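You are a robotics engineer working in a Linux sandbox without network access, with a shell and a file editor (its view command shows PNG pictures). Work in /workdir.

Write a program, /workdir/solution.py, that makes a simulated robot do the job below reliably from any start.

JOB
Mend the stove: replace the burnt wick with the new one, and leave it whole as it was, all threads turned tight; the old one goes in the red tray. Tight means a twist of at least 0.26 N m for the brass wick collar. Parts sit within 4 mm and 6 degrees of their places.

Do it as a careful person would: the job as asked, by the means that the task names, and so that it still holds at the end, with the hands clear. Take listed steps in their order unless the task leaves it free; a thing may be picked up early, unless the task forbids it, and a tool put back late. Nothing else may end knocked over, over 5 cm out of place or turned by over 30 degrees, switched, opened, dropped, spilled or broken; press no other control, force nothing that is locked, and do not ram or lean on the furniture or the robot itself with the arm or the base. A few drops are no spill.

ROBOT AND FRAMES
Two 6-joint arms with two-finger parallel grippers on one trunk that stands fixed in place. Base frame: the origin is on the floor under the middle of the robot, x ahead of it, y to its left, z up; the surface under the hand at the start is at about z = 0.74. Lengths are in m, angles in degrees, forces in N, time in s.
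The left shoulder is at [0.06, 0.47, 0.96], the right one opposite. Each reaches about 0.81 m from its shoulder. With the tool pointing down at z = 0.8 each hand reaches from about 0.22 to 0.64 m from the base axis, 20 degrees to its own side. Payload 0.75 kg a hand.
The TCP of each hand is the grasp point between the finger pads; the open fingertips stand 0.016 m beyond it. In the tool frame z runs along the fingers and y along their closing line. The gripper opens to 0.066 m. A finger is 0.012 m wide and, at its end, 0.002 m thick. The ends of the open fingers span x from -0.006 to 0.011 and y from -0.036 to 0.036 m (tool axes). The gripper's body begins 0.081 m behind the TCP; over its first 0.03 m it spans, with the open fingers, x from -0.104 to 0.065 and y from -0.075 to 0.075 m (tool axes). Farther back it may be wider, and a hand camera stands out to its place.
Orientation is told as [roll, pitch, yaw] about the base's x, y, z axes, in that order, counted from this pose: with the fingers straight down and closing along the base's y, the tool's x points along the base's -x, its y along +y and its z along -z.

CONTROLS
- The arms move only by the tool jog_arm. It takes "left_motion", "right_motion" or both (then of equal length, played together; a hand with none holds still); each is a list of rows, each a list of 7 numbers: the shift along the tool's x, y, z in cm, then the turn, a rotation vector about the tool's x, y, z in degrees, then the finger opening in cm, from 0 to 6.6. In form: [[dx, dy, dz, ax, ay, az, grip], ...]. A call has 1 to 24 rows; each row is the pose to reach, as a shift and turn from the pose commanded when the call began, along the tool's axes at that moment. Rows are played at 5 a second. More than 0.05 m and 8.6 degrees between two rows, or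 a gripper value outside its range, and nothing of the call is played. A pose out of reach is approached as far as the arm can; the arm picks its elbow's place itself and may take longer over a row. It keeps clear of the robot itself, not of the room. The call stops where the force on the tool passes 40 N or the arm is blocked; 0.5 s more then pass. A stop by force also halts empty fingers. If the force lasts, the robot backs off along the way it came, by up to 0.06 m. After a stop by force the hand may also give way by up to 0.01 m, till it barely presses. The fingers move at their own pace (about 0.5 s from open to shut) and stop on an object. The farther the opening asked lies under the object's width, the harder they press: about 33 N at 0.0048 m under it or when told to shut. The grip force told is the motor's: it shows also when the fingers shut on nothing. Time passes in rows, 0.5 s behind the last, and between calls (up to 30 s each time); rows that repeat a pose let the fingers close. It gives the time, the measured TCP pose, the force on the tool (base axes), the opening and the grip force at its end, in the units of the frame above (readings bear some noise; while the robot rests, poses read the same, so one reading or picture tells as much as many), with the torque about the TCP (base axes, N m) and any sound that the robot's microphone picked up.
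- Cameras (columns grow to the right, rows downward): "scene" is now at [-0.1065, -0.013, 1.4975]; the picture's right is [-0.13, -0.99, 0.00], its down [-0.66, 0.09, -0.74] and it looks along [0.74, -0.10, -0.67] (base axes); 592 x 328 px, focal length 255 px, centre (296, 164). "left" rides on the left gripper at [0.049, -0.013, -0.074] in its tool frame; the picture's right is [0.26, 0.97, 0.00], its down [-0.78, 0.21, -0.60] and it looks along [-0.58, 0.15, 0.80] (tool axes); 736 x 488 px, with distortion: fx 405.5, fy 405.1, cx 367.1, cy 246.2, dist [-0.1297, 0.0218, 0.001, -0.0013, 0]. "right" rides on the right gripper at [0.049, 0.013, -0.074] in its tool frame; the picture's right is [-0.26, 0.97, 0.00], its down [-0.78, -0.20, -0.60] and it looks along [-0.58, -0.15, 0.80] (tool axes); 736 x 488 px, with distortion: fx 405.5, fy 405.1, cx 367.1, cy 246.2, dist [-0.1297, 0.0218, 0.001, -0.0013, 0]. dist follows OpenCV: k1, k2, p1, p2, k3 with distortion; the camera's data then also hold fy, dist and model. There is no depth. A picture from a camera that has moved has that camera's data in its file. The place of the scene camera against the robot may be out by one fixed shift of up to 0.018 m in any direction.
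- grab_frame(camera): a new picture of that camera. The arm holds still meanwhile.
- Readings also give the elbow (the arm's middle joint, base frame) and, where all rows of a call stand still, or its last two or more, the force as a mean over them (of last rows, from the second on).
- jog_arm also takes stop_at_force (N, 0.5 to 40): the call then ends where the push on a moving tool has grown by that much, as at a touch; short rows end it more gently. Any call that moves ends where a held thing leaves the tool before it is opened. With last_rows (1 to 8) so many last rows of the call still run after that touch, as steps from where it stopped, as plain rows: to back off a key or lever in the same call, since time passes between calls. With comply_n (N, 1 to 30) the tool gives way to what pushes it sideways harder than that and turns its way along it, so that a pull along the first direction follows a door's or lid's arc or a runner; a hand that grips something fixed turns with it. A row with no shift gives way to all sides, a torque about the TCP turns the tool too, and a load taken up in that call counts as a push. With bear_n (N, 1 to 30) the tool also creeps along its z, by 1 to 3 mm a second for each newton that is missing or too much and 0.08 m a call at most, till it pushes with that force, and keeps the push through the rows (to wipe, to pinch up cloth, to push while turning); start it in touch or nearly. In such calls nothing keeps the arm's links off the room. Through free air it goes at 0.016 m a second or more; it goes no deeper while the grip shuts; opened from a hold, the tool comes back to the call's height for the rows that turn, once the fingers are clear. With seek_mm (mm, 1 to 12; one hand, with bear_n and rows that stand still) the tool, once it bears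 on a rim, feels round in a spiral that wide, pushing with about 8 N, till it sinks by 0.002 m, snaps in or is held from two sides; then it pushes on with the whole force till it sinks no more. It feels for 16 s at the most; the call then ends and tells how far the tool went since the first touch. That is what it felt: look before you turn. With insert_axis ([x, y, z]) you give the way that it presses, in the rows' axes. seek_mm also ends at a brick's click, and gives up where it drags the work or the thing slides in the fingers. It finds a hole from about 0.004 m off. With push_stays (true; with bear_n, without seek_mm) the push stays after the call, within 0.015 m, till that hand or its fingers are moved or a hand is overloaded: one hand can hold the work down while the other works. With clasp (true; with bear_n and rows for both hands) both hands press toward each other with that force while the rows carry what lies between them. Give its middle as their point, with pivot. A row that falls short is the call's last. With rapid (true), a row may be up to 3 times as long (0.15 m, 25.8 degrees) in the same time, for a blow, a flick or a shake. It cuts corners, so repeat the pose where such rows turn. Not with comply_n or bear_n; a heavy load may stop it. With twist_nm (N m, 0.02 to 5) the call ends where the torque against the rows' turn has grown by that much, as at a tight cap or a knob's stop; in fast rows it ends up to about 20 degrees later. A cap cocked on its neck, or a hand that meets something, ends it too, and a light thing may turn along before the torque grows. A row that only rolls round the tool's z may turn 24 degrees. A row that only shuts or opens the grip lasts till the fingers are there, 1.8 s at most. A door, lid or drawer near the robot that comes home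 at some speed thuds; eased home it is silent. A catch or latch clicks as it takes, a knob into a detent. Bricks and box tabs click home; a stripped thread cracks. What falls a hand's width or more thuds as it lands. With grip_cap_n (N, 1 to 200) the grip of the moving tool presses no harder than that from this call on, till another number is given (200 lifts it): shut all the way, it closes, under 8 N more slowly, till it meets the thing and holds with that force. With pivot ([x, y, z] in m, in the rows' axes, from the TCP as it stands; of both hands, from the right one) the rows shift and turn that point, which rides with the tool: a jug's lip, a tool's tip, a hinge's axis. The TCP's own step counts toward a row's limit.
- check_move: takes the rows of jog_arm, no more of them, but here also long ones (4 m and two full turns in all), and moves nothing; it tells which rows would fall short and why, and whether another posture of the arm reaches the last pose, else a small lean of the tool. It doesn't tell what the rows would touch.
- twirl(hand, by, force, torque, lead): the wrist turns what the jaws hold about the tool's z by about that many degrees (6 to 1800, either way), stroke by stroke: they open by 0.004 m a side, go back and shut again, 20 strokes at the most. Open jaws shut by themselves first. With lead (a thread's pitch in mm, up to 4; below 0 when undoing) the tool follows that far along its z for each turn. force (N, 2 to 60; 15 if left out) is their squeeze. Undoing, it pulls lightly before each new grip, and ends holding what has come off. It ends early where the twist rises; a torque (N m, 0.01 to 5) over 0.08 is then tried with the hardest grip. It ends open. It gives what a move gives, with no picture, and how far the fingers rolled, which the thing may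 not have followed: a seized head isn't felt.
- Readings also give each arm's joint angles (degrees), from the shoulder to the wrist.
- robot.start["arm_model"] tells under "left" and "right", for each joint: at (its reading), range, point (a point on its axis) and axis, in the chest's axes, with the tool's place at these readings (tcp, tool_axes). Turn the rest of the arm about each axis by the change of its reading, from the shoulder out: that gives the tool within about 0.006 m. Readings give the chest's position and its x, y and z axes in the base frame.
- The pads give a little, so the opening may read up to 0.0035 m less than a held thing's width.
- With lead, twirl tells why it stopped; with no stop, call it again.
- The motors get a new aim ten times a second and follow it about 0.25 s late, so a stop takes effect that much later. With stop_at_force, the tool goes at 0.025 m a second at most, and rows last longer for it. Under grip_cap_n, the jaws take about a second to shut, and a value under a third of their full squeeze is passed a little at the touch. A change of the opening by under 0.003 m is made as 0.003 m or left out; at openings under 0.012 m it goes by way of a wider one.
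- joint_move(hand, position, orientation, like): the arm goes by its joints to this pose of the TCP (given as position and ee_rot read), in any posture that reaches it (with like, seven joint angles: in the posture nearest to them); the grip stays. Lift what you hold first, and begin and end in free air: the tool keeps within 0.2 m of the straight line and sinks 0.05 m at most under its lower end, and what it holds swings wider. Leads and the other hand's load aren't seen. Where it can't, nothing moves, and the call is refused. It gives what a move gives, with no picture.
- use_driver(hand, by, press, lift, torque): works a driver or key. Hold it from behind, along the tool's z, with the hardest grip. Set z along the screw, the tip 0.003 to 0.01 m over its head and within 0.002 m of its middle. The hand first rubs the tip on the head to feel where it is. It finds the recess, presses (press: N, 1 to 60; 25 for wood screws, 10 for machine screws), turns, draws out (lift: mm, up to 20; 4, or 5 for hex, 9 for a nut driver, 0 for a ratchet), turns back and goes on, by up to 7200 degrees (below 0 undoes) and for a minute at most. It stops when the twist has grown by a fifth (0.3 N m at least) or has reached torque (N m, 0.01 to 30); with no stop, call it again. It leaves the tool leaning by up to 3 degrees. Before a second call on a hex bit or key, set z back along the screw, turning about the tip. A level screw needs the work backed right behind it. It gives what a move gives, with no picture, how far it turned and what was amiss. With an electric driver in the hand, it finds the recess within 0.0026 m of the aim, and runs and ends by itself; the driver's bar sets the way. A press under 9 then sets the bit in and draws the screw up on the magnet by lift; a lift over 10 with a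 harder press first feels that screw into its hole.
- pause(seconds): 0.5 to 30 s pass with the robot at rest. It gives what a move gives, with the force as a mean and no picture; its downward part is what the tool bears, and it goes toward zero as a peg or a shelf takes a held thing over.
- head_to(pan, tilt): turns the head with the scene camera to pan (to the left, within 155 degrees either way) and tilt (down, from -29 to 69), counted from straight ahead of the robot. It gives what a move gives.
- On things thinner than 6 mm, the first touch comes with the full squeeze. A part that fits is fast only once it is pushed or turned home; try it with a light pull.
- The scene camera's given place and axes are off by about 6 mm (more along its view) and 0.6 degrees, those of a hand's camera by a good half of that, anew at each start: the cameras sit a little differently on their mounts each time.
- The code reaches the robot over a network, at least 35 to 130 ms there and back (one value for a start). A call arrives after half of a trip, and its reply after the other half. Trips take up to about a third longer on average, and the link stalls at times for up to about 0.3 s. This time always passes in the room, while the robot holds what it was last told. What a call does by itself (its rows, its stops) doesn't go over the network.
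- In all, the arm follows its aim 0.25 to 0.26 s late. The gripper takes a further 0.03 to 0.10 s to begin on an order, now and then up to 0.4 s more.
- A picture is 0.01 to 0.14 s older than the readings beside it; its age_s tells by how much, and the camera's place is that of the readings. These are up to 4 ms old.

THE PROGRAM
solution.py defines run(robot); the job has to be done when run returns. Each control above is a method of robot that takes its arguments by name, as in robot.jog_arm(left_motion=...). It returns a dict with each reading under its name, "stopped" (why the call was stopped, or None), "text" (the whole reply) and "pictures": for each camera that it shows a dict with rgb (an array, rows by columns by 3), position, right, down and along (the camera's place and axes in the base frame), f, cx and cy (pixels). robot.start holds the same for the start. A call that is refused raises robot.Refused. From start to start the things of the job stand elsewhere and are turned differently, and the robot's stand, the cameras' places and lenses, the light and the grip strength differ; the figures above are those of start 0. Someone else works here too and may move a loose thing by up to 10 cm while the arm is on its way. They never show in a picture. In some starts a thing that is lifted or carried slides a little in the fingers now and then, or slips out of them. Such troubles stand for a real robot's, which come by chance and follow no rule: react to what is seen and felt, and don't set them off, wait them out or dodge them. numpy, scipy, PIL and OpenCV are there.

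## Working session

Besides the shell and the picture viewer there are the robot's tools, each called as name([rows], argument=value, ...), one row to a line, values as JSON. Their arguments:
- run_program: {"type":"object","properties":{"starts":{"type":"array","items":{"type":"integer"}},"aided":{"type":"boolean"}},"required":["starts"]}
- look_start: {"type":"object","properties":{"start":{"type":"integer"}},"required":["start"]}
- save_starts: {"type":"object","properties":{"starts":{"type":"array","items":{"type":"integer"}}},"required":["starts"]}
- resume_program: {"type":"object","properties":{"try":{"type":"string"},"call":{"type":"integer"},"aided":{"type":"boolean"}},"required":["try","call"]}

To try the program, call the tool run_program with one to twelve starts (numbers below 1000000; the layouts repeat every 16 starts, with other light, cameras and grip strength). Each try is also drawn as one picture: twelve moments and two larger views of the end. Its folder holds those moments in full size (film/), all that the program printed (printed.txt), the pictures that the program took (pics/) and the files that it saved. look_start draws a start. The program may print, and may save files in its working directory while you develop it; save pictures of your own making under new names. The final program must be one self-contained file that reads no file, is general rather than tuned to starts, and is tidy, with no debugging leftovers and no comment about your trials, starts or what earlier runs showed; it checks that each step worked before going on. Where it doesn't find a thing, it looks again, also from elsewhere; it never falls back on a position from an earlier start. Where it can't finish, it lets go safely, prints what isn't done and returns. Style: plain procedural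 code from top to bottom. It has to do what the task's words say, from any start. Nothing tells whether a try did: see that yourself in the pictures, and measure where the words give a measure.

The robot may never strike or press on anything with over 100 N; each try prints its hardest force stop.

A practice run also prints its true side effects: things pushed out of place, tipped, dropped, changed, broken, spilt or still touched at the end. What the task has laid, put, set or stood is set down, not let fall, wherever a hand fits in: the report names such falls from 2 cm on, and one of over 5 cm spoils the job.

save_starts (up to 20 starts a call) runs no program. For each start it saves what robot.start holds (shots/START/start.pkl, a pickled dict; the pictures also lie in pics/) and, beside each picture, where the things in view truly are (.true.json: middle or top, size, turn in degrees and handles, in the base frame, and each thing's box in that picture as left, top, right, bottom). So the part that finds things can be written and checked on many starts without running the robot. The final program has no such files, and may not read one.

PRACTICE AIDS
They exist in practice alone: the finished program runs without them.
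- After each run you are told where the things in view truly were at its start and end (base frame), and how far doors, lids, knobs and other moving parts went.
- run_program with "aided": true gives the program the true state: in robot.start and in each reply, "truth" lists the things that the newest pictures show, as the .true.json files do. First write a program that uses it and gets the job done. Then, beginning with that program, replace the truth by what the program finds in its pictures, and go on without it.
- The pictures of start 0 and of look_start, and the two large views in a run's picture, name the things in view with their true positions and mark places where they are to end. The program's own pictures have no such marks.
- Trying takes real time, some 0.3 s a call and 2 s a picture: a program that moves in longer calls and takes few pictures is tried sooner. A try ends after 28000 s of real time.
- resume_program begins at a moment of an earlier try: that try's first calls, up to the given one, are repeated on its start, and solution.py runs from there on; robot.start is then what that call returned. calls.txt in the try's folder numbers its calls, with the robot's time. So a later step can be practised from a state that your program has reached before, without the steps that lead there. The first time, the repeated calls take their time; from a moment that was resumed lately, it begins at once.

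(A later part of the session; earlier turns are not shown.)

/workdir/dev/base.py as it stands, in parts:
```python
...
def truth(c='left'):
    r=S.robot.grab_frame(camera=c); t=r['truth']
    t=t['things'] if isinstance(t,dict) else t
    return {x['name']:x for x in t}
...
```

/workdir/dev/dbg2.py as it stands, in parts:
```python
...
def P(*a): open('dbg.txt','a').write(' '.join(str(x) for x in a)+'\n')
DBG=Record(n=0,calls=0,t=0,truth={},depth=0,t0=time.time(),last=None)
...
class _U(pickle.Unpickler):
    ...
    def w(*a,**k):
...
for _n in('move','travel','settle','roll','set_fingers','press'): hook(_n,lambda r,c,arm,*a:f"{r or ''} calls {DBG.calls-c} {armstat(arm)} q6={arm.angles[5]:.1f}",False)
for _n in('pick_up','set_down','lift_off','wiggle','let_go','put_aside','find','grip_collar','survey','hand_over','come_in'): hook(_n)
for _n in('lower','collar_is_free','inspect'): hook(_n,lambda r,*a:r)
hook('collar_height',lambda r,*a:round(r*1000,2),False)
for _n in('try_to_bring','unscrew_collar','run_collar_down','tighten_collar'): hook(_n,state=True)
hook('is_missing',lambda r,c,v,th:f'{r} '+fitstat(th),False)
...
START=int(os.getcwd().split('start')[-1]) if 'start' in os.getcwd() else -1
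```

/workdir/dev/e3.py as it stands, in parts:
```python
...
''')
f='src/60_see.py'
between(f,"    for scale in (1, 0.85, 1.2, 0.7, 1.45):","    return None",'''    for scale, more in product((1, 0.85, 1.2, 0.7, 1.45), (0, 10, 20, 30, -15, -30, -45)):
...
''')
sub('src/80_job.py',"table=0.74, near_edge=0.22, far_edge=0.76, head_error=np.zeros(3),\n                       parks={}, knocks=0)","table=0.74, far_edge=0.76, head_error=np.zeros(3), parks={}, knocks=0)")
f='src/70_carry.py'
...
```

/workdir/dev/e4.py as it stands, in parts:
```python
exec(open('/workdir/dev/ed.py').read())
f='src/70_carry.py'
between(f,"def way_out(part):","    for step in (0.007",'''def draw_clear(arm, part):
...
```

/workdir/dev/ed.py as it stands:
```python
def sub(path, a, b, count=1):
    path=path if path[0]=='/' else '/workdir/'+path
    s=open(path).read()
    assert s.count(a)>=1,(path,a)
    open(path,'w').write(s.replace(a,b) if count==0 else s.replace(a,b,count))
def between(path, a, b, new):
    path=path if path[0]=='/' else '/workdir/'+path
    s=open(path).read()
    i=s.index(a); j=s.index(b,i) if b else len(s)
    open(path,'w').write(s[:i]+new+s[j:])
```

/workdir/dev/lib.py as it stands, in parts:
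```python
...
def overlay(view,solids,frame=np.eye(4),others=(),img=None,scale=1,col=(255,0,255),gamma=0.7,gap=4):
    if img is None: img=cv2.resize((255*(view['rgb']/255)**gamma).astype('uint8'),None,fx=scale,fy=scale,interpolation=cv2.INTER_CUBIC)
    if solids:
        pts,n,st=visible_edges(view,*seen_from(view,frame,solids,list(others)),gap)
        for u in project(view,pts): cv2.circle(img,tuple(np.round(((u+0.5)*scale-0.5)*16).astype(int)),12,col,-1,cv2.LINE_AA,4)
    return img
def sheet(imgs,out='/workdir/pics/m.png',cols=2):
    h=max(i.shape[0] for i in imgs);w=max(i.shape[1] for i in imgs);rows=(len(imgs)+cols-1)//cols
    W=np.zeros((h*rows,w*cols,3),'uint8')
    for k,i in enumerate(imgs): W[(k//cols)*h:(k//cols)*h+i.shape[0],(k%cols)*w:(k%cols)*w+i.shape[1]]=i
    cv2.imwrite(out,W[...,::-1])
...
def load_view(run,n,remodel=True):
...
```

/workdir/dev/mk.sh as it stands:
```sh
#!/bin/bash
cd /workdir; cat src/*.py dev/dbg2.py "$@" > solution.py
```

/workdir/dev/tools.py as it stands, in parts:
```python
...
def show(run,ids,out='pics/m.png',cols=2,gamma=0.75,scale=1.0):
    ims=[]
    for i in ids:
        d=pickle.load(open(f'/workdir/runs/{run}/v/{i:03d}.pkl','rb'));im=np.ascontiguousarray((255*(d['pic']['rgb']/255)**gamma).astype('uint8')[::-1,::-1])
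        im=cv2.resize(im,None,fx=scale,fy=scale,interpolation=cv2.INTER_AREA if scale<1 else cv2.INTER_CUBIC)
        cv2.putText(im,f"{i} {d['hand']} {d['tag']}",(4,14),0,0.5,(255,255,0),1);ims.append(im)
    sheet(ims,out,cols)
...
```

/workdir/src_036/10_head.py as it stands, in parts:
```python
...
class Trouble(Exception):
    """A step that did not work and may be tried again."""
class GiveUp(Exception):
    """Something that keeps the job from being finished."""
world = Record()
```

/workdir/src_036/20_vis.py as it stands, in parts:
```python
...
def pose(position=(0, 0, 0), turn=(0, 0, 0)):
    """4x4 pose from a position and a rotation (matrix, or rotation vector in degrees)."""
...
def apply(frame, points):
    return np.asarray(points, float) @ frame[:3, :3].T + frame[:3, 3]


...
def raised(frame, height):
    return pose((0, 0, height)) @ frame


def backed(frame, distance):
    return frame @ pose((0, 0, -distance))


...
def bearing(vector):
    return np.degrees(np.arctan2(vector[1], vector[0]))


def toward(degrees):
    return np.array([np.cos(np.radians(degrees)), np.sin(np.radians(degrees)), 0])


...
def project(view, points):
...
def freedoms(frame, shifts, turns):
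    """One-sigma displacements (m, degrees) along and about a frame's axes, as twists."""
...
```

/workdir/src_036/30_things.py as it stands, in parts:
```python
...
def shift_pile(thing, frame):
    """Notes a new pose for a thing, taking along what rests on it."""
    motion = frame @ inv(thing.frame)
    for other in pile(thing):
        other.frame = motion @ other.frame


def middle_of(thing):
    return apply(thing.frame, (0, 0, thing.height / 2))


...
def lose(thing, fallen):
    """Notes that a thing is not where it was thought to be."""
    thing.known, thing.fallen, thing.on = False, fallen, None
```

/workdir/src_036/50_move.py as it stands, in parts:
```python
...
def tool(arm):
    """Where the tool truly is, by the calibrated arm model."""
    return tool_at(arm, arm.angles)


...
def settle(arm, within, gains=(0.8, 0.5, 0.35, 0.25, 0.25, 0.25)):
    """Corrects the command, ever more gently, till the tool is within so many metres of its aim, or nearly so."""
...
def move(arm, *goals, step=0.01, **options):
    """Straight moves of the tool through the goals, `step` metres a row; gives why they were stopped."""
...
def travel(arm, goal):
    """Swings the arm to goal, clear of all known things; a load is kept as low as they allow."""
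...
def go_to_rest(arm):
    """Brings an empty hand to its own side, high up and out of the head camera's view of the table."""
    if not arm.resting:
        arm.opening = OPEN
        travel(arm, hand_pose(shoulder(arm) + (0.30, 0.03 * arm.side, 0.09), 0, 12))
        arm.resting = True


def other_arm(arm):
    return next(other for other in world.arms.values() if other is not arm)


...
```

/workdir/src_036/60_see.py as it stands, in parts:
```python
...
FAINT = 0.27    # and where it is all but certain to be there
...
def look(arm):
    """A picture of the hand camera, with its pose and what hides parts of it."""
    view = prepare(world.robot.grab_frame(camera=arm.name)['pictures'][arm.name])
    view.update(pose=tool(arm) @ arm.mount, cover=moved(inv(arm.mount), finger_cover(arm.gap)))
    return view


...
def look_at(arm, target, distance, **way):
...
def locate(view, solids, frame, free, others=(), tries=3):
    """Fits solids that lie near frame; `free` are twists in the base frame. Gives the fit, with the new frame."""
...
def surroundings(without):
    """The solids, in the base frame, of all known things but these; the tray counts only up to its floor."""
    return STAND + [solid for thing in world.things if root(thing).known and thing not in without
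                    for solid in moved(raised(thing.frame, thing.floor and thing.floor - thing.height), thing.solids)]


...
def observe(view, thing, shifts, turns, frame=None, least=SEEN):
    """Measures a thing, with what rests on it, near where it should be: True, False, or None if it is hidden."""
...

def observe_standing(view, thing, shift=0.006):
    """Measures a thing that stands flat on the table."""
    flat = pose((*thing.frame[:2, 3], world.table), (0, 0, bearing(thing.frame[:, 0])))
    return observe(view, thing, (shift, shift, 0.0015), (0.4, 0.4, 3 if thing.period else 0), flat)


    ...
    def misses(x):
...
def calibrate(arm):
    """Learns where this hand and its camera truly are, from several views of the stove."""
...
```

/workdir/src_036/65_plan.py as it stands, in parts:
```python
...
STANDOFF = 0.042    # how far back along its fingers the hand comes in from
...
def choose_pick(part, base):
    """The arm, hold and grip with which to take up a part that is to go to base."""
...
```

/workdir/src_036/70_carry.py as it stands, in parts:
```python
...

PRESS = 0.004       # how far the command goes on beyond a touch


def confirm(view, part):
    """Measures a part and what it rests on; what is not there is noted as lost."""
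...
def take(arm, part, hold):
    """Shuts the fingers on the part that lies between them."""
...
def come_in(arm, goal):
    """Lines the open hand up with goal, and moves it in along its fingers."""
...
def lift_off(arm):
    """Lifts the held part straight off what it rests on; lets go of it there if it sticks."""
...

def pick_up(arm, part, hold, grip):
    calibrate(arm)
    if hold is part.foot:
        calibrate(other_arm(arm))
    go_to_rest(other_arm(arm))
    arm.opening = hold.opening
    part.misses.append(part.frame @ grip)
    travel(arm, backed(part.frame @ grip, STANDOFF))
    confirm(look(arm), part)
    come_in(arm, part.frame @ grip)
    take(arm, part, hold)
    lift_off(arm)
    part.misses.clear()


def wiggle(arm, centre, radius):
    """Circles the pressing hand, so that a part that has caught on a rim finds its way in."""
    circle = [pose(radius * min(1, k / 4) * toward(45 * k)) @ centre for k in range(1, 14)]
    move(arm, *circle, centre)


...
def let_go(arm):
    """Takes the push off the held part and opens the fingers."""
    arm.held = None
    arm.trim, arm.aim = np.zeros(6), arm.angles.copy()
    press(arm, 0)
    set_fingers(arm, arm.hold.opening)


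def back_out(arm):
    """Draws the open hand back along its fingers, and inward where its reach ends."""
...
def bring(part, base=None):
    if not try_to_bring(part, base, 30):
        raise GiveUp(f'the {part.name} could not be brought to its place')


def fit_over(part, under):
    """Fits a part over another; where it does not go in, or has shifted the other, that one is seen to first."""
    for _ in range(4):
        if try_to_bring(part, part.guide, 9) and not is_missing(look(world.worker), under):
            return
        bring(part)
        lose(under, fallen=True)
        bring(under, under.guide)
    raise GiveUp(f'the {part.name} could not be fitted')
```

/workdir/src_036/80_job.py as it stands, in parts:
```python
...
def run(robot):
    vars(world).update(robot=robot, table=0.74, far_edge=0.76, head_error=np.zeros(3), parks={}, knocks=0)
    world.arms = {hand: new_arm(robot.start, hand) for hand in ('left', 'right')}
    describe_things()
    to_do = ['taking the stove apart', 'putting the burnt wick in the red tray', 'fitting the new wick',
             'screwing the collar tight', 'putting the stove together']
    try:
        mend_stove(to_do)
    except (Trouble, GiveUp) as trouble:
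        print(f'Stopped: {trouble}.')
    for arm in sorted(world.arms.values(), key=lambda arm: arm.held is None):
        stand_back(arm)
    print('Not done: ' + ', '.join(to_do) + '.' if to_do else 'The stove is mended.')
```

```bash
cd /workdir && export OMP_NUM_THREADS=1 OPENBLAS_NUM_THREADS=1 && python - <<'E'
import sys;sys.path.insert(0,'dev')
from ed import *
sub('src/60_see.py','''def observe_standing(view, thing, shift=0.006):
    """Measures a thing that stands flat on the table."""
    flat = pose((*thing.frame[:2, 3], world.table), (0, 0, bearing(thing.frame[:, 0])))
    return observe(view, thing, (shift, shift, 0.0015), (0.4, 0.4, 3 if thing.period else 0), flat)
''','''def flat_on_table(thing):
    return pose((*thing.frame[:2, 3], world.table), (0, 0, bearing(thing.frame[:, 0])))


def observe_standing(view, thing, shift=0.006):
    """Measures a thing that stands flat on the table."""
    return observe(view, thing, (shift, shift, 0.0015), (0.4, 0.4, 3 if thing.period else 0), flat_on_table(thing))
''')
between('src/70_carry.py','def pick_up(','def wiggle(','''def grasp(arm, part, hold, grip):
    """Goes to the part, measures it from close by and takes hold of it."""
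    calibrate(arm)
    if hold is part.foot:
        calibrate(other_arm(arm))
    go_to_rest(other_arm(arm))
    arm.opening = hold.opening
    part.misses.append(part.frame @ grip)
    travel(arm, backed(part.frame @ grip, STANDOFF))
    confirm(look(arm), part)
    come_in(arm, part.frame @ grip)
    take(arm, part, hold)


''')
sub('src/70_carry.py','''        pick_up(arm, part, hold, grip)
''','''        grasp(arm, part, hold, grip)
        lift_off(arm)
        part.misses.clear()
''')
s=open('src/70_carry.py').read().rstrip('\n')+'''


def off_axis(part):
    """How far a fitted part stands off the tank's axis, seen from a distance where both show."""
    view, places = look_at(world.worker, middle_of(world.chimney), 0.29, lean=20), []
    for thing in (world.tank, part):
        frame = raised(flat_on_table(world.tank), thing.seat)
        free = freedoms(frame, (0.003, 0.003, 0), (0, 0, 2))
        result = locate(view, thing.solids, frame, free, surroundings([thing]))
        if result['share'] < FAINT:
            lose(world.tank, fallen=False)
            raise Trouble(f'the {thing.name} is not where it was')
        places.append(result['frame'][:3, 3])
    return (places[1] - places[0]) * (1, 1, 0)


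def slide(part, shift):
    """Shifts a fitted part sideways without lifting it; it takes along what it rests on, once their play is used up."""
    arm, hold, grip = choose_pick(part, part.guide)
    grasp(arm, part, hold, grip)
    move(arm, pose(shift) @ tool(arm))
    settle(arm, 0.0008)
    let_go(arm)
    part.misses.clear()
    back_out(arm)
    confirm(look(arm), part)


def true_up(part):
    """Sees to it that the play of the fits under the topmost part has not added up."""
    for count in range(5):
        try:
            off = off_axis(part.guide)
            if norm(off) < OFF_AXIS + 0.0002 * count:
                return
            slide(part, -1.2 * off)
        except Trouble as trouble:
            print(f'Trying again: {trouble}.')
        bring(part, part.guide)
    raise GiveUp(f'the {part.name} could not be centred over the tank')


'''
open('src/70_carry.py','w').write(s)
sub('src/70_carry.py',"PRESS = 0.004       # how far the command goes on beyond a touch\n","PRESS = 0.004       # how far the command goes on beyond a touch\nOFF_AXIS = 0.0021   # how far the top plate may stand off the tank's axis\n")
sub('src/80_job.py','''        fit_over(part, under)
    to_do.pop(0)
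''','''        fit_over(part, under)
    to_do.pop(0)
    true_up(w.rest)
    to_do.pop(0)
''')
sub('src/80_job.py',"'putting the stove together']","'putting the stove together', 'centring its top']")
sub('dev/dbg2.py',"'pick_up',","'grasp','slide',")
sub('dev/dbg2.py',"'run_collar_down','tighten_collar')","'run_collar_down','tighten_collar','true_up')")
open('dev/x6.py','w').write('''
def offs():
    g=lambda n: next((x for k,x in DBG.truth.items() if n in k and 'centre' in x),None)
    tank=g('tank')
    if not tank: return ''
    a=np.radians(tank['yaw']+90);ax=np.array(tank['centre'][:2])+np.array([np.cos(a)*0.0118+np.sin(a)*0.001,np.sin(a)*0.0118-np.cos(a)*0.001])
    return f"tank {(ax*1000).round(1)} {tank['yaw']} "+' '.join(f"{n}:{((np.array(g(n)['centre'][:2])-ax)*1000).round(0)}{round((g(n)['yaw']-tank['yaw']+45)%90-45)}" for n in('chimney','top plate','pan rest') if g(n))
_oa=off_axis;FORCE=[2]
def off_axis(part):
    r=_oa(part);P('OFF',(r*1000).round(1),round(norm(r)*1000,1),offs())
    if FORCE[0] and norm(r)<0.0025:
        FORCE[0]-=1
        d=toward(START*137+FORCE[0]*90)*0.003 if FORCE[0] else np.zeros(3)
        P('FORCED to',(d*1000).round(1));slide(part.guide and world.rest,1.2*(d-r));bring(world.rest,world.plate);return off_axis(part)
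    return r
''')
E
cat src/*.py > /tmp/clean.py && python dev/lint.py /tmp/clean.py; awk 'length>120' /tmp/clean.py; bash dev/mk.sh dev/x6.py; cat dev/sim.py | head -40
```

```text
unused top ['run']
observe_held unused [] missing [] shadows ['slide']
attrs never read set()
"""Kinematic dry run: perfect arm, perception stubbed with the true places."""
import sys,pickle,os,glob,json,numpy as np
from scipy.spatial.transform import Rotation
s=int(sys.argv[1]);os.makedirs(f'/tmp/mock/{s}',exist_ok=True);os.chdir(f'/tmp/mock/{s}');os.system('rm -rf *.txt s v')
exec(compile(open('/workdir/solution.py').read(),'solution.py','exec'))
start=pickle.load(open(f'/workdir/shots/{s}/start.pkl','rb'))
T={x['name']:x for x in json.load(open(glob.glob(f'/workdir/shots/{s}/**/*scene*.true.json',recursive=True)[0]))['things']}
class Robot:
    class Refused(Exception): pass
    def __init__(s): s.start=start;s.t=0;s.gap={'left':0.066,'right':0.066};s.rows=0
    def __getattr__(s,k):
        def f(**kw):
            r=dict(stopped=None,text='',pictures=start['pictures'])
            for h,a in world.arms.items():
                rows=kw.get(h+'_motion');ang=a.aim.copy()
                if rows:
                    s.t+=0.65+0.2*len(rows);R=np.array([[0]*7]+rows)
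                    assert len(rows)<=24
                    for x,y in zip(R,R[1:]):
                        d=(Rotation.from_rotvec(x[3:6],degrees=True).inv()*Rotation.from_rotvec(y[3:6],degrees=True)).magnitude()*57.3
                        assert norm(x[:3]-y[:3])<5 and d<(24 if not y[:5].any() else 8.6),(x,y)
                    if not R[:,:5].any() and R[:,5].any(): ang[5]-=a.side*R[-1,5]
                    s.gap[h]=a.opening/100 if a.opening else DBG.width
                    if a.held and DBG.floor is not None and tool_at(a,ang)[2,3]<DBG.floor: ang=angles_for(a,raised(tool_at(a,ang),DBG.floor-tool_at(a,ang)[2,3]),ang)
                F=forward(a.links,ang)[0];q=np.zeros(7);q[a.links['real']]=ang
                r.update({h+'_position':F[:3,3],h+'_ee_rot':Rotation.from_matrix(F[:3,:3]@DOWN).as_euler('xyz',degrees=True),h+'_joint angles':q,h+'_finger_gap':s.gap[h],h+'_force':[0,0,0],h+'_ft_torque':[0,0,0.5*(a.push>11)]})
            r['time_s']=s.t
            if 'twist_nm' in kw and (kw['twist_nm']>0.2 or DBG.strokes>7): r['stopped']='twist'
            return r
        return f
DBG.floor=None;DBG.strokes=0
def survey():
    for a in world.arms.values(): go_to_rest(a)
    for th,n in((world.tank,'stove chimney'),(world.tray,'stove scrap'),(world.new_wick,'new wick')):
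        shift_pile(th,pose([*T[n].get('centre',T[n].get('top'))[:2],0.74]));th.known=True
def look(arm): DBG.n+=1;return dict(pose=tool(arm)@arm.mount)
def calibrate_mount(arm): look_at(arm,next(free_spots(0.1,[arm],(0.45,arm.side*0.3))).frame[:3,3],0.22)
def measure_turn(arm,part): look_at(arm,middle_of(part),0.27,lean=15)
def sight_stove(view,first): return world.tank.frame
def observe(*a,**k): return True
```

```bash
cd /workdir && sed -i 's/^def slide(part, shift)/def nudge(part, shift)/; s/            slide(part, -1.2 \* off)/            nudge(part, -1.2 * off)/' src/70_carry.py && sed -i "s/'grasp','slide',/'grasp','nudge',/" dev/dbg2.py && sed -i 's/;slide(part.guide and world.rest/;nudge(world.rest/' dev/x6.py && cat src/*.py > /tmp/clean.py && python dev/lint.py /tmp/clean.py; awk 'length>120' /tmp/clean.py; bash dev/mk.sh dev/x6.py; python -c "import ast;ast.parse(open('/workdir/solution.py').read())"
```

```text
unused top ['run']
attrs never read set()
```

run_program(starts=[14,17,18,31,24,38], aided=true)

```text
start 14: the program ran to its end; ended at 942 s after 455 calls; force stops 0; side effects: none; picture: runs/037_start14/film.png
truly, at the start (base frame, m): new wick middle [0.506, 0.081, 0.763], turned -32.0 degrees; stove chimney middle [0.55, 0.3, 0.85], turned -90.0 degrees; stove top plate middle [0.55, 0.3, 0.902], turned -90.0 degrees; iron pan rest middle [0.55, 0.3, 0.913], turned -90.0 degrees; stove scrap top [0.351, 0.054, 0.744], turned -48.0 degrees; paraffin stove tank middle [0.538, 0.301, 0.799], turned -90.0 degrees
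truly, at the end (base frame, m): flame spreader middle [0.549, 0.299, 0.86], turned -92.0 degrees; burner cone middle [0.548, 0.3, 0.844], turned -94.0 degrees; stove chimney middle [0.547, 0.298, 0.85], turned -91.0 degrees; stove top plate middle [0.547, 0.298, 0.902], turned -88.0 degrees; iron pan rest middle [0.547, 0.297, 0.913], turned -91.0 degrees; burnt wick middle [0.349, 0.048, 0.767], turned -127.0 degrees; stove scrap top [0.352, 0.053, 0.744], turned -48.0 degrees; paraffin stove tank middle [0.537, 0.3, 0.799], turned -92.0 degrees
The stove is mended.

start 17: the program ran to its end; ended at 907 s after 451 calls; force stops 0; side effects: none; picture: runs/037_start17/film.png
truly, at the start (base frame, m): new wick middle [0.537, 0.062, 0.763], turned 105.0 degrees; flame spreader middle [0.55, 0.25, 0.86], turned -90.0 degrees; burner cone middle [0.55, 0.25, 0.844], turned -90.0 degrees; stove chimney middle [0.55, 0.25, 0.85], turned -90.0 degrees; stove top plate middle [0.55, 0.25, 0.902], turned -90.0 degrees; iron pan rest middle [0.55, 0.25, 0.913], turned -90.0 degrees; stove scrap top [0.359, -0.046, 0.744], turned -51.0 degrees; red tray middle [0.359, -0.046, 0.755], turned -51.0 degrees; paraffin stove tank middle [0.539, 0.251, 0.799], turned -90.0 degrees
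truly, at the end (base frame, m): flame spreader middle [0.55, 0.249, 0.86], turned -91.0 degrees; burner cone middle [0.549, 0.25, 0.844], turned -89.0 degrees; stove chimney middle [0.55, 0.249, 0.85], turned -90.0 degrees; stove top plate middle [0.549, 0.248, 0.902], turned -91.0 degrees; iron pan rest middle [0.549, 0.247, 0.913], turned -89.0 degrees; burnt wick middle [0.363, -0.052, 0.767], turned -126.0 degrees; stove scrap top [0.359, -0.046, 0.744], turned -51.0 degrees; paraffin stove tank middle [0.538, 0.251, 0.799], turned -91.0 degrees
The stove is mended.

start 18: the program ran to its end; ended at 959 s after 469 calls; force stops 0; side effects: none; picture: runs/037_start18/film.png
truly, at the start (base frame, m): new wick middle [0.328, 0.069, 0.763], turned 120.0 degrees; burner cone middle [0.55, 0.25, 0.844], turned -90.0 degrees; stove chimney middle [0.55, 0.25, 0.85], turned -90.0 degrees; stove top plate middle [0.55, 0.25, 0.902], turned -90.0 degrees; iron pan rest middle [0.55, 0.25, 0.913], turned -90.0 degrees; stove scrap top [0.533, 0.032, 0.744], turned 96.0 degrees; red tray middle [0.533, 0.032, 0.755], turned 96.0 degrees; paraffin stove tank middle [0.539, 0.251, 0.799], turned -90.0 degrees
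truly, at the end (base frame, m): flame spreader middle [0.552, 0.25, 0.86], turned -91.0 degrees; burner cone middle [0.551, 0.251, 0.844], turned -89.0 degrees; stove chimney middle [0.552, 0.251, 0.85], turned -93.0 degrees; stove top plate middle [0.552, 0.252, 0.902], turned -93.0 degrees; iron pan rest middle [0.552, 0.253, 0.913], turned -91.0 degrees; burnt wick middle [0.533, 0.031, 0.767], turned -103.0 degrees; stove scrap top [0.534, 0.031, 0.744], turned 96.0 degrees; paraffin stove tank middle [0.539, 0.252, 0.799], turned -91.0 degrees
The stove is mended.

start 31: the program ran to its end; ended at 1069 s after 533 calls; force stops 0; side effects: none; picture: runs/037_start31/film.png
truly, at the start (base frame, m): new wick middle [0.612, 0.061, 0.763], turned -50.0 degrees; flame spreader middle [0.6, 0.25, 0.86], turned -90.0 degrees; burner cone middle [0.6, 0.25, 0.844], turned -90.0 degrees; stove chimney middle [0.6, 0.25, 0.85], turned -90.0 degrees; stove top plate middle [0.6, 0.25, 0.902], turned -90.0 degrees; iron pan rest middle [0.6, 0.25, 0.913], turned -90.0 degrees; stove scrap top [0.388, 0.103, 0.744], turned 79.0 degrees; red tray middle [0.388, 0.103, 0.755], turned 79.0 degrees
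truly, at the end (base frame, m): flame spreader middle [0.593, 0.252, 0.86], turned -87.0 degrees; burner cone middle [0.593, 0.255, 0.844], turned -87.0 degrees; stove chimney middle [0.592, 0.254, 0.85], turned -88.0 degrees; stove top plate middle [0.593, 0.255, 0.902], turned -77.0 degrees; iron pan rest middle [0.594, 0.255, 0.913], turned -89.0 degrees; burnt wick middle [0.389, 0.102, 0.767], turned -114.0 degrees; stove scrap top [0.388, 0.103, 0.744], turned 79.0 degrees; paraffin stove tank middle [0.581, 0.255, 0.799], turned -90.0 degrees
Trying again: the left hand met something on its way in.
Trying again: the top plate is not where it should be.
Trying again: the top plate slipped out of the fingers.
The stove is mended.

start 24: the program ran to its end; ended at 960 s after 466 calls; force stops 0; side effects: none; picture: runs/037_start24/film.png
truly, at the start (base frame, m): new wick middle [0.348, 0.071, 0.763], turned -36.0 degrees; flame spreader middle [0.55, 0.3, 0.86], turned -90.0 degrees; burner cone middle [0.55, 0.3, 0.844], turned -90.0 degrees; stove chimney middle [0.55, 0.3, 0.85], turned -90.0 degrees; stove top plate middle [0.55, 0.3, 0.902], turned -90.0 degrees; iron pan rest middle [0.55, 0.3, 0.913], turned -90.0 degrees; stove scrap top [0.552, 0.035, 0.744], turned -113.0 degrees; paraffin stove tank middle [0.538, 0.301, 0.799], turned -90.0 degrees; red tray middle [0.552, 0.035, 0.755], turned -113.0 degrees
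truly, at the end (base frame, m): flame spreader middle [0.549, 0.3, 0.86], turned -91.0 degrees; burner cone middle [0.55, 0.301, 0.844], turned -91.0 degrees; stove chimney middle [0.549, 0.3, 0.85], turned -89.0 degrees; stove top plate middle [0.549, 0.3, 0.902], turned -88.0 degrees; iron pan rest middle [0.549, 0.3, 0.913], turned -90.0 degrees; burnt wick middle [0.553, 0.034, 0.767], turned -116.0 degrees; stove scrap top [0.552, 0.035, 0.744], turned -113.0 degrees; paraffin stove tank middle [0.538, 0.301, 0.799], turned -91.0 degrees
The stove is mended.

start 38: the program ran to its end; ended at 961 s after 482 calls; force stops 0; side effects: none; picture: runs/037_start38/film.png
truly, at the start (base frame, m): new wick middle [0.599, 0.053, 0.763], turned 166.0 degrees; flame spreader middle [0.55, 0.2, 0.86], turned -90.0 degrees; burner cone middle [0.55, 0.2, 0.844], turned -90.0 degrees; stove chimney middle [0.55, 0.2, 0.85], turned -90.0 degrees; stove top plate middle [0.55, 0.2, 0.902], turned -90.0 degrees; iron pan rest middle [0.55, 0.2, 0.913], turned -90.0 degrees; stove scrap top [0.536, -0.078, 0.744], turned -57.0 degrees; red tray middle [0.536, -0.078, 0.755], turned -57.0 degrees; paraffin stove tank middle [0.538, 0.201, 0.799], turned -90.0 degrees
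truly, at the end (base frame, m): flame spreader middle [0.547, 0.198, 0.86], turned -93.0 degrees; burner cone middle [0.547, 0.2, 0.844], turned -91.0 degrees; stove chimney middle [0.548, 0.199, 0.85], turned -92.0 degrees; stove top plate middle [0.548, 0.199, 0.902], turned -97.0 degrees; iron pan rest middle [0.548, 0.2, 0.913], turned -90.0 degrees; burnt wick middle [0.524, -0.064, 0.767], turned -106.0 degrees; stove scrap top [0.537, -0.079, 0.744], turned -57.0 degrees; paraffin stove tank middle [0.536, 0.201, 0.799], turned -93.0 degrees
The stove is mended.
```

```bash
cd /workdir && for s in 14 17 18 31 24 38; do echo == $s; grep -E "OFF|FORCED|!!|END" runs/037_start$s/dbg.txt | cut -c1-200; done; sed -n '/^true_up/,$p' runs/037_start14/dbg.txt | cut -c1-230 | head -60
```

```text
== 14
OFF [-0.4  1.2  0. ] 1.3 tank [548.8 298.6] -92.0 chimney:[-2.  0.]1 top plate:[-1.  0.]4 pan rest:[-2.  1.]0
FORCED to [-2.6 -1.4  0. ]
OFF [-1.3  0.5  0. ] 1.4 tank [548.8 298.6] -92.0 chimney:[-2.  0.]1 top plate:[-2.  0.]4 pan rest:[-4. -1.]1
FORCED to [0. 0. 0.]
OFF [-1.4 -0.6  0. ] 1.5 tank [548.8 298.6] -92.0 chimney:[-2. -1.]1 top plate:[-2. -1.]4 pan rest:[-2. -2.]1
END calls 455 t 942.3 real 1401 cpu 60
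== 17
OFF [0.4 0.4 0. ] 0.6 tank [549.8 249.8] -91.0 chimney:[ 0. -1.]1 top plate:[0. 0.]0 pan rest:[1. 0.]0
FORCED to [-0.6 -2.9  0. ]
OFF [ 0.5 -0.2  0. ] 0.6 tank [549.8 249.8] -91.0 chimney:[ 0. -1.]1 top plate:[ 0. -1.]-1 pan rest:[-1. -3.]1
FORCED to [0. 0. 0.]
OFF [-0.1 -1.6  0. ] 1.6 tank [549.8 249.8] -91.0 chimney:[ 0. -1.]1 top plate:[-1. -2.]0 pan rest:[-1. -3.]2
END calls 451 t 907.0 real 1347 cpu 59
== 18
OFF [ 0.4 -0.1  0. ] 0.4 tank [550.8 250.8] -91.0 chimney:[ 1. -1.]-2 top plate:[1. 0.]-1 pan rest:[2. 0.]0
FORCED to [2.4 1.8 0. ]
OFF [1.1 0.2 0. ] 1.1 tank [550.8 250.8] -91.0 chimney:[ 1. -1.]-2 top plate:[2. 0.]-1 pan rest:[2. 2.]-1
FORCED to [0. 0. 0.]
OFF [0.9 1.3 0. ] 1.5 tank [550.8 250.8] -91.0 chimney:[1. 0.]-2 top plate:[1. 1.]-2 pan rest:[1. 2.]0
END calls 469 t 958.8 real 1442 cpu 61
== 31
      !! come_in(left,.) the left hand met something on its way in
    !! grasp(left,top plate,hold,.) the top plate is not where it should be
    !! travel(left,.) the top plate slipped out of the fingers
OFF [-0.3  0.6  0. ] 0.7 tank [592.8 254. ] -90.0 chimney:[-1.  0.]2 top plate:[-1.  0.]13 pan rest:[-2.  1.]1
FORCED to [2.9 0.9 0. ]
OFF [0.6 1.2 0. ] 1.3 tank [592.8 254. ] -90.0 chimney:[-1.  0.]2 top plate:[0. 0.]13 pan rest:[1. 2.]0
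FORCED to [0. 0. 0.]
OFF [1.3 1.1 0. ] 1.7 tank [592.8 254. ] -90.0 chimney:[-1.  0.]2 top plate:[0. 1.]13 pan rest:[1. 1.]1
END calls 533 t 1069.3 real 1544 cpu 90
== 24
OFF [-1.2  1.2  0. ] 1.7 tank [549.8 299.8] -91.0 chimney:[-1.  0.]2 top plate:[-2.  1.]2 pan rest:[-1.  2.]1
FORCED to [-2.2  2.   0. ]
OFF [-1.8  1.5  0. ] 2.3 tank [549.8 299.8] -91.0 chimney:[-1.  0.]2 top plate:[-2.  1.]3 pan rest:[-3.  2.]1
FORCED to [0. 0. 0.]
OFF [-1.7  1.2  0. ] 2.1 tank [549.8 299.8] -91.0 chimney:[-1.  0.]2 top plate:[-1.  0.]3 pan rest:[-1.  0.]1
END calls 466 t 959.6 real 1470 cpu 61
== 38
OFF [-0.5  1.7  0. ] 1.8 tank [547.7 199.4] -93.0 chimney:[0. 1.]1 top plate:[0. 2.]-4 pan rest:[-2.  3.]1
FORCED to [-0.7 -2.9  0. ]
OFF [-0. -0.  0.] 0.0 tank [547.7 199.4] -93.0 chimney:[ 0. -0.]1 top plate:[ 0. -0.]-4 pan rest:[ 0. -0.]2
FORCED to [0. 0. 0.]
OFF [-0.1 -0.   0. ] 0.1 tank [547.7 199.4] -93.0 chimney:[ 0. -0.]1 top plate:[ 0. -0.]-4 pan rest:[0. 1.]3
END calls 482 t 960.5 real 1457 cpu 65
true_up(pan rest) [call 418 t 872 real 1251]
  travel(left,.) ->  calls 1 p=[384.3 323.6 953.2] err=[-0.5  0.1  0.1] 0.6deg F=[2.2, -0.2, 0.0] Tz=-0.01 gap=65.5 q6=10.8
  look 70 left call 420
OFF [-0.4  1.2  0. ] 1.3 tank [548.8 298.6] -92.0 chimney:[-2.  0.]1 top plate:[-1.  0.]4 pan rest:[-2.  1.]0
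FORCED to [-2.6 -1.4  0. ]
  nudge(pan rest,.) [call 420 t 876 real 1255]
    choose_pick(pan rest,top plate) -> left top lean 0 world lean 0 q [ 18.  29.  75.  -1.  75. -27.] cpu 56
    grasp(left,pan rest,hold,.) [call 420 t 876 real 1255]
      travel(left,.) ->  calls 1 p=[527.8 317.9 966. ] err=[-0.3  0.6 -0.8] 0.8deg F=[-0.7, -0.4, 0.2] Tz=0.02 gap=29.6 q6=-26.7
      look 71 left call 422
      observe(.,tank,.,.,.) -> True sh 0.46 n 163 moved [-0.4  0.4  0.1] [-0.  0.  0.] at [547.2 296.3 740.1] tilt 0.0 yaw -92.2 truth d=[ 10.  -4. -27.] tilt 0 yaw -92.0
      observe(.,pan rest,.,.,{'least': 0.27}) -> True sh 0.65 n 109 moved [ 0.7 -0.4 -1. ] [-0.2 -0.1  0. ] at [548.  295.8 898.1] tilt 0.2 yaw -92.2 truth d=[ 1. -4. -1.] tilt 0 yaw -92.0
      come_in(left,.) [call 422 t 880 real 1260]
        move(left,.) ->  calls 1 p=[528.2 317.3 955.3] err=[-0.1 -0.   0.3] 0.8deg F=[0.3, -0.3, -0.1] Tz=-0.01 gap=29.6 q6=-26.7
        settle(left,0.002) ->  calls 0 p=[528.2 317.3 955.3] err=[-0.1 -0.   0.3] 0.8deg F=[0.3, -0.3, -0.1] Tz=-0.01 gap=29.6 q6=-26.7
        move(left,.) ->  calls 1 p=[528.4 317.2 923.2] err=[ 0.1 -0.   0.3] 0.7deg F=[-0.9, 0.6, -0.2] Tz=0.03 gap=29.6 q6=-26.9
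        settle(left,0.0012,{'gains': [0.8]}) ->  calls 0 p=[528.4 317.2 923.2] err=[ 0.1 -0.   0.3] 0.7deg F=[-0.9, 0.6, -0.2] Tz=0.03 gap=29.6 q6=-26.9
        settle(left,0.0012,{'gains': (0.5, 0.35, 0.25, 0.25, 0.25)}) ->  calls 0 p=[528.4 317.2 923.2] err=[ 0.1 -0.   0.3] 0.7deg F=[-0.9, 0.6, -0.2] Tz=0.03 gap=29.6 q6=-26.9
      set_fingers(left,0.0,200.0) ->  calls 1 p=[528.5 317.2 923. ] err=[ 0.2 -0.   0.1] 0.7deg F=[2.1, -0.3, 0.4] Tz=-0.07 gap=7.6 q6=-26.9
    move(left,.) ->  calls 1 p=[526.5 316.  923.1] err=[0.6 2.  0. ] 0.9deg F=[0.2, 0.4, 0.4] Tz=-0.03 gap=7.6 q6=-25.7
    settle(left,0.0008) ->  calls 4 p=[526.3 315.2 922.9] err=[ 0.5  1.2 -0.1] 0.1deg F=[0.1, 0.6, 1.8] Tz=0.04 gap=7.6 q6=-26.6
    let_go(left) [call 430 t 896 real 1304]
      press(left,0.0) ->  calls 1 p=[526.5 315.4 923. ] err=[0.2 0.1 0.1] 0.2deg F=[4.2, 0.1, 3.8] Tz=-0.11 gap=7.6 q6=-26.4
      set_fingers(left,3.0) ->  calls 1 p=[526.8 315.1 921.9] err=[ 0.5 -0.1 -1. ] 0.5deg F=[2.3, -0.9, -0.9] Tz=-0.01 gap=29.6 q6=-26.1
    move(left,.) ->  calls 1 p=[524.8 316.3 961.5] err=[-1.7  0.9 -2.4] 0.6deg F=[1.8, -0.5, 0.9] Tz=0.05 gap=29.6 q6=-25.6
    look 72 left call 434
    observe(.,tank,.,.,.) -> True sh 0.47 n 140 moved [-0.5  0.2  0.5] [-0.1  0.1  0.9] at [546.6 296.5 740.5] tilt 0.2 yaw -91.3 truth d=[ 10.  -4. -27.] tilt 0 yaw -92.0
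    observe(.,pan rest,.,.,{'least': 0.27}) -> True sh 0.65 n 92 moved [0.  0.  0.1] [ 0.   0.1 -0. ] at [545.6 294.2 898.5] tilt 0.3 yaw -91.4 truth d=[ 1. -4. -0.] tilt 0 yaw -91.0
  try_to_bring(pan rest,top plate,30.0) [call 434 t 902 real 1314]
  in_place pan rest top plate True [-1.3 -2.5 -1. ] [-0.2 -0.2 -0.1]
  in_place pan rest top plate True [-1.3 -2.5 -1. ] [-0.2 -0.2 -0.1]
  travel(left,.) ->  calls 1 p=[381.3 322.3 951.5] err=[-2.6 -1.8 -1.4] 0.5deg F=[-2.6, 1.3, -0.9] Tz=0.0 gap=65.5 q6=11.4
  look 73 left call 436
OFF [-1.3  0.5  0. ] 1.4 tank [548.8 298.6] -92.0 chimney:[-2.  0.]1 top plate:[-2.  0.]4 pan rest:[-4. -1.]1
FORCED to [0. 0. 0.]
  nudge(pan rest,.) [call 436 t 906 real 1319]
    choose_pick(pan rest,top plate) -> left top lean 0 world lean 0 q [ 18.  28.  76.  -1.  75. -27.] cpu 58
    grasp(left,pan rest,hold,.) [call 436 t 906 real 1320]
      travel(left,.) ->  calls 1 p=[526.  318.3 965.6] err=[-1.2  0.6 -1. ] 0.7deg F=[-1.1, -0.1, 0.0] Tz=0.02 gap=29.6 q6=-25.9
      look 74 left call 438
      observe(.,tank,.,.,.) -> True sh 0.47 n 165 moved [-0.6 -2.2 -0.8] [-0.1 -0.  -0. ] at [546.1 294.2 739.3] tilt 0.1 yaw -91.3 truth d=[  9.  -6. -28.] tilt 0 yaw -92.0
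      observe(.,pan rest,.,.,{'least': 0.27}) -> True sh 0.63 n 124 moved [-0.  0.  0.] [0.  0.1 0. ] at [546.  294.5 898.3] tilt 0.1 yaw -91.4 truth d=[ 1. -4. -1.] tilt 0 yaw -91.0
      come_in(left,.) [call 438 t 909 real 1324]
        move(left,.) ->  calls 1 p=[525.  317.9 954.8] err=[-1.1  2.4 -0.5] 0.7deg F=[-0.1, 0.9, -0.7] Tz=-0.03 gap=29.6 q6=-25.9
        settle(left,0.002) ->  calls 1 p=[526.9 315.5 953. ] err=[ 0.9 -0.  -2.3] 0.2deg F=[2.6, -0.9, 0.5] Tz=-0.05 gap=29.6 q6=-26.1
        move(left,.) ->  calls 1 p=[525.5 314.9 923.2] err=[-0.5 -0.5 -0. ] 0.5deg F=[-1.0, 1.1, -0.3] Tz=0.0 gap=29.6 q6=-25.7
        settle(left,0.0012,{'gains': [0.8]}) ->  calls 0 p=[525.5 314.9 923.2] err=[-0.5 -0.5 -0. ] 0.5deg F=[-1.0, 1.1, -0.3] Tz=0.0 gap=29.6 q6=-25.7
        settle(left,0.0012,{'gains': (0.5, 0.35, 0.25, 0.25, 0.25)}) ->  calls 0 p=[525.5 314.9 923.2] err=[-0.5 -0.5 -0. ] 0.5deg F=[-1.0, 1.1, -0.3] Tz=0.0 gap=29.6 q6=-25.7
      set_fingers(left,0.0,200.0) ->  calls 1 p=[525.5 314.7 923.4] err=[-0.5 -0.8  0.1] 0.3deg F=[0.2, -0.1, 0.5] Tz=0.07 gap=7.6 q6=-25.9
    move(left,.) ->  calls 1 p=[526.2 314.4 923.8] err=[-0.9  0.4  0.4] 0.2deg F=[-4.9, 2.1, -1.0] Tz=-0.06 gap=7.6 q6=-25.7
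    settle(left,0.0008) ->  calls 5 p=[527.4 314.  923.3] err=[ 0.4 -0.  -0. ] 0.1deg F=[-0.6, -0.2, 2.2] Tz=0.0 gap=7.6 q6=-25.9
    let_go(left) [call 448 t 929 real 1377]
      press(left,0.0) ->  calls 1 p=[527.5 313.6 923.5] err=[ 0.  -0.4  0.2] 0.1deg F=[2.1, -0.9, 1.4] Tz=-0.1 gap=7.6 q6=-25.8
      set_fingers(left,3.0) ->  calls 1 p=[527.3 313.5 923.4] err=[-0.2 -0.5  0.1] 0.3deg F=[1.8, 0.2, 0.6] Tz=-0.06 gap=29.6 q6=-25.5
    move(left,.) ->  calls 1 p=[526.7 314.  961.2] err=[-0.6  0.5 -4.2] 1.0deg F=[-1.3, -0.6, -0.8] Tz=-0.02 gap=29.6 q6=-25.0
    look 75 left call 452
    observe(.,tank,.,.,.) -> True sh 0.41 n 143 moved [-1.4 -0.8 -1.2] [-0.   0.   0.3] at [544.7 293.4 738.9] tilt 0.0 yaw -91.0 truth d=[  8.  -7. -29.] tilt 0 yaw -92.0
    observe(.,pan rest,.,.,{'least': 0.27}) -> True sh 0.64 n 125 moved [0.  0.  0.1] [-0.1  0.2  0.1] at [546.6 292.7 897.9] tilt 0.2 yaw -91.0 truth d=[-0. -4. -1.] tilt 0 yaw -91.0
  try_to_bring(pan rest,top plate,30.0) [call 452 t 934 real 1391]
  in_place pan rest top plate True [ 1.8 -0.6  0.1] [-0.1  0.2  0. ]
```

```bash
cd /workdir && export OMP_NUM_THREADS=1 OPENBLAS_NUM_THREADS=1 && cat > dev/t79.py <<'E'
exec(open('/workdir/dev/lib.py').read())
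ims=[]
for run,n in (('037_start17',5),('037_start14',73)):
    if n==5:
        load_view(run,8);A=world.arms['left'];cal=(A.offsets.copy(),A.shift.copy(),A.mount.copy());tank=world.tank.frame.copy();table=world.table
        v=load_view(run,5);A=world.arms['left'];A.offsets,A.shift,A.mount=cal;world.table=table;v['pose']=tool(A)@A.mount;shift_pile(world.tank,tank)
    else: v=load_view(run,n)
    w=world
    f=raised(flat_on_table(w.tank),w.plate.seat)
    r=locate(v,w.plate.solids,f,freedoms(f,(0.003,0.003,0),(0,0,2)),surroundings([w.plate]))
    f=raised(r['frame'],w.rest.seat-w.plate.seat);shift_pile(w.plate,r['frame'])
    c=project(v,apply(inv(v['pose']),middle_of(w.rest))[None])[0]
    for so in ([],w.rest.solids):
        im=overlay(v,so,f,surroundings([w.rest]),scale=3,gamma=0.5,gap=3)
        x,y=(c*3).astype(int);ims.append(im[max(y-330,0):y+330,max(x-420,0):x+420])
sheet(ims)
E
python dev/t79.py
```

```text
(no output)
```

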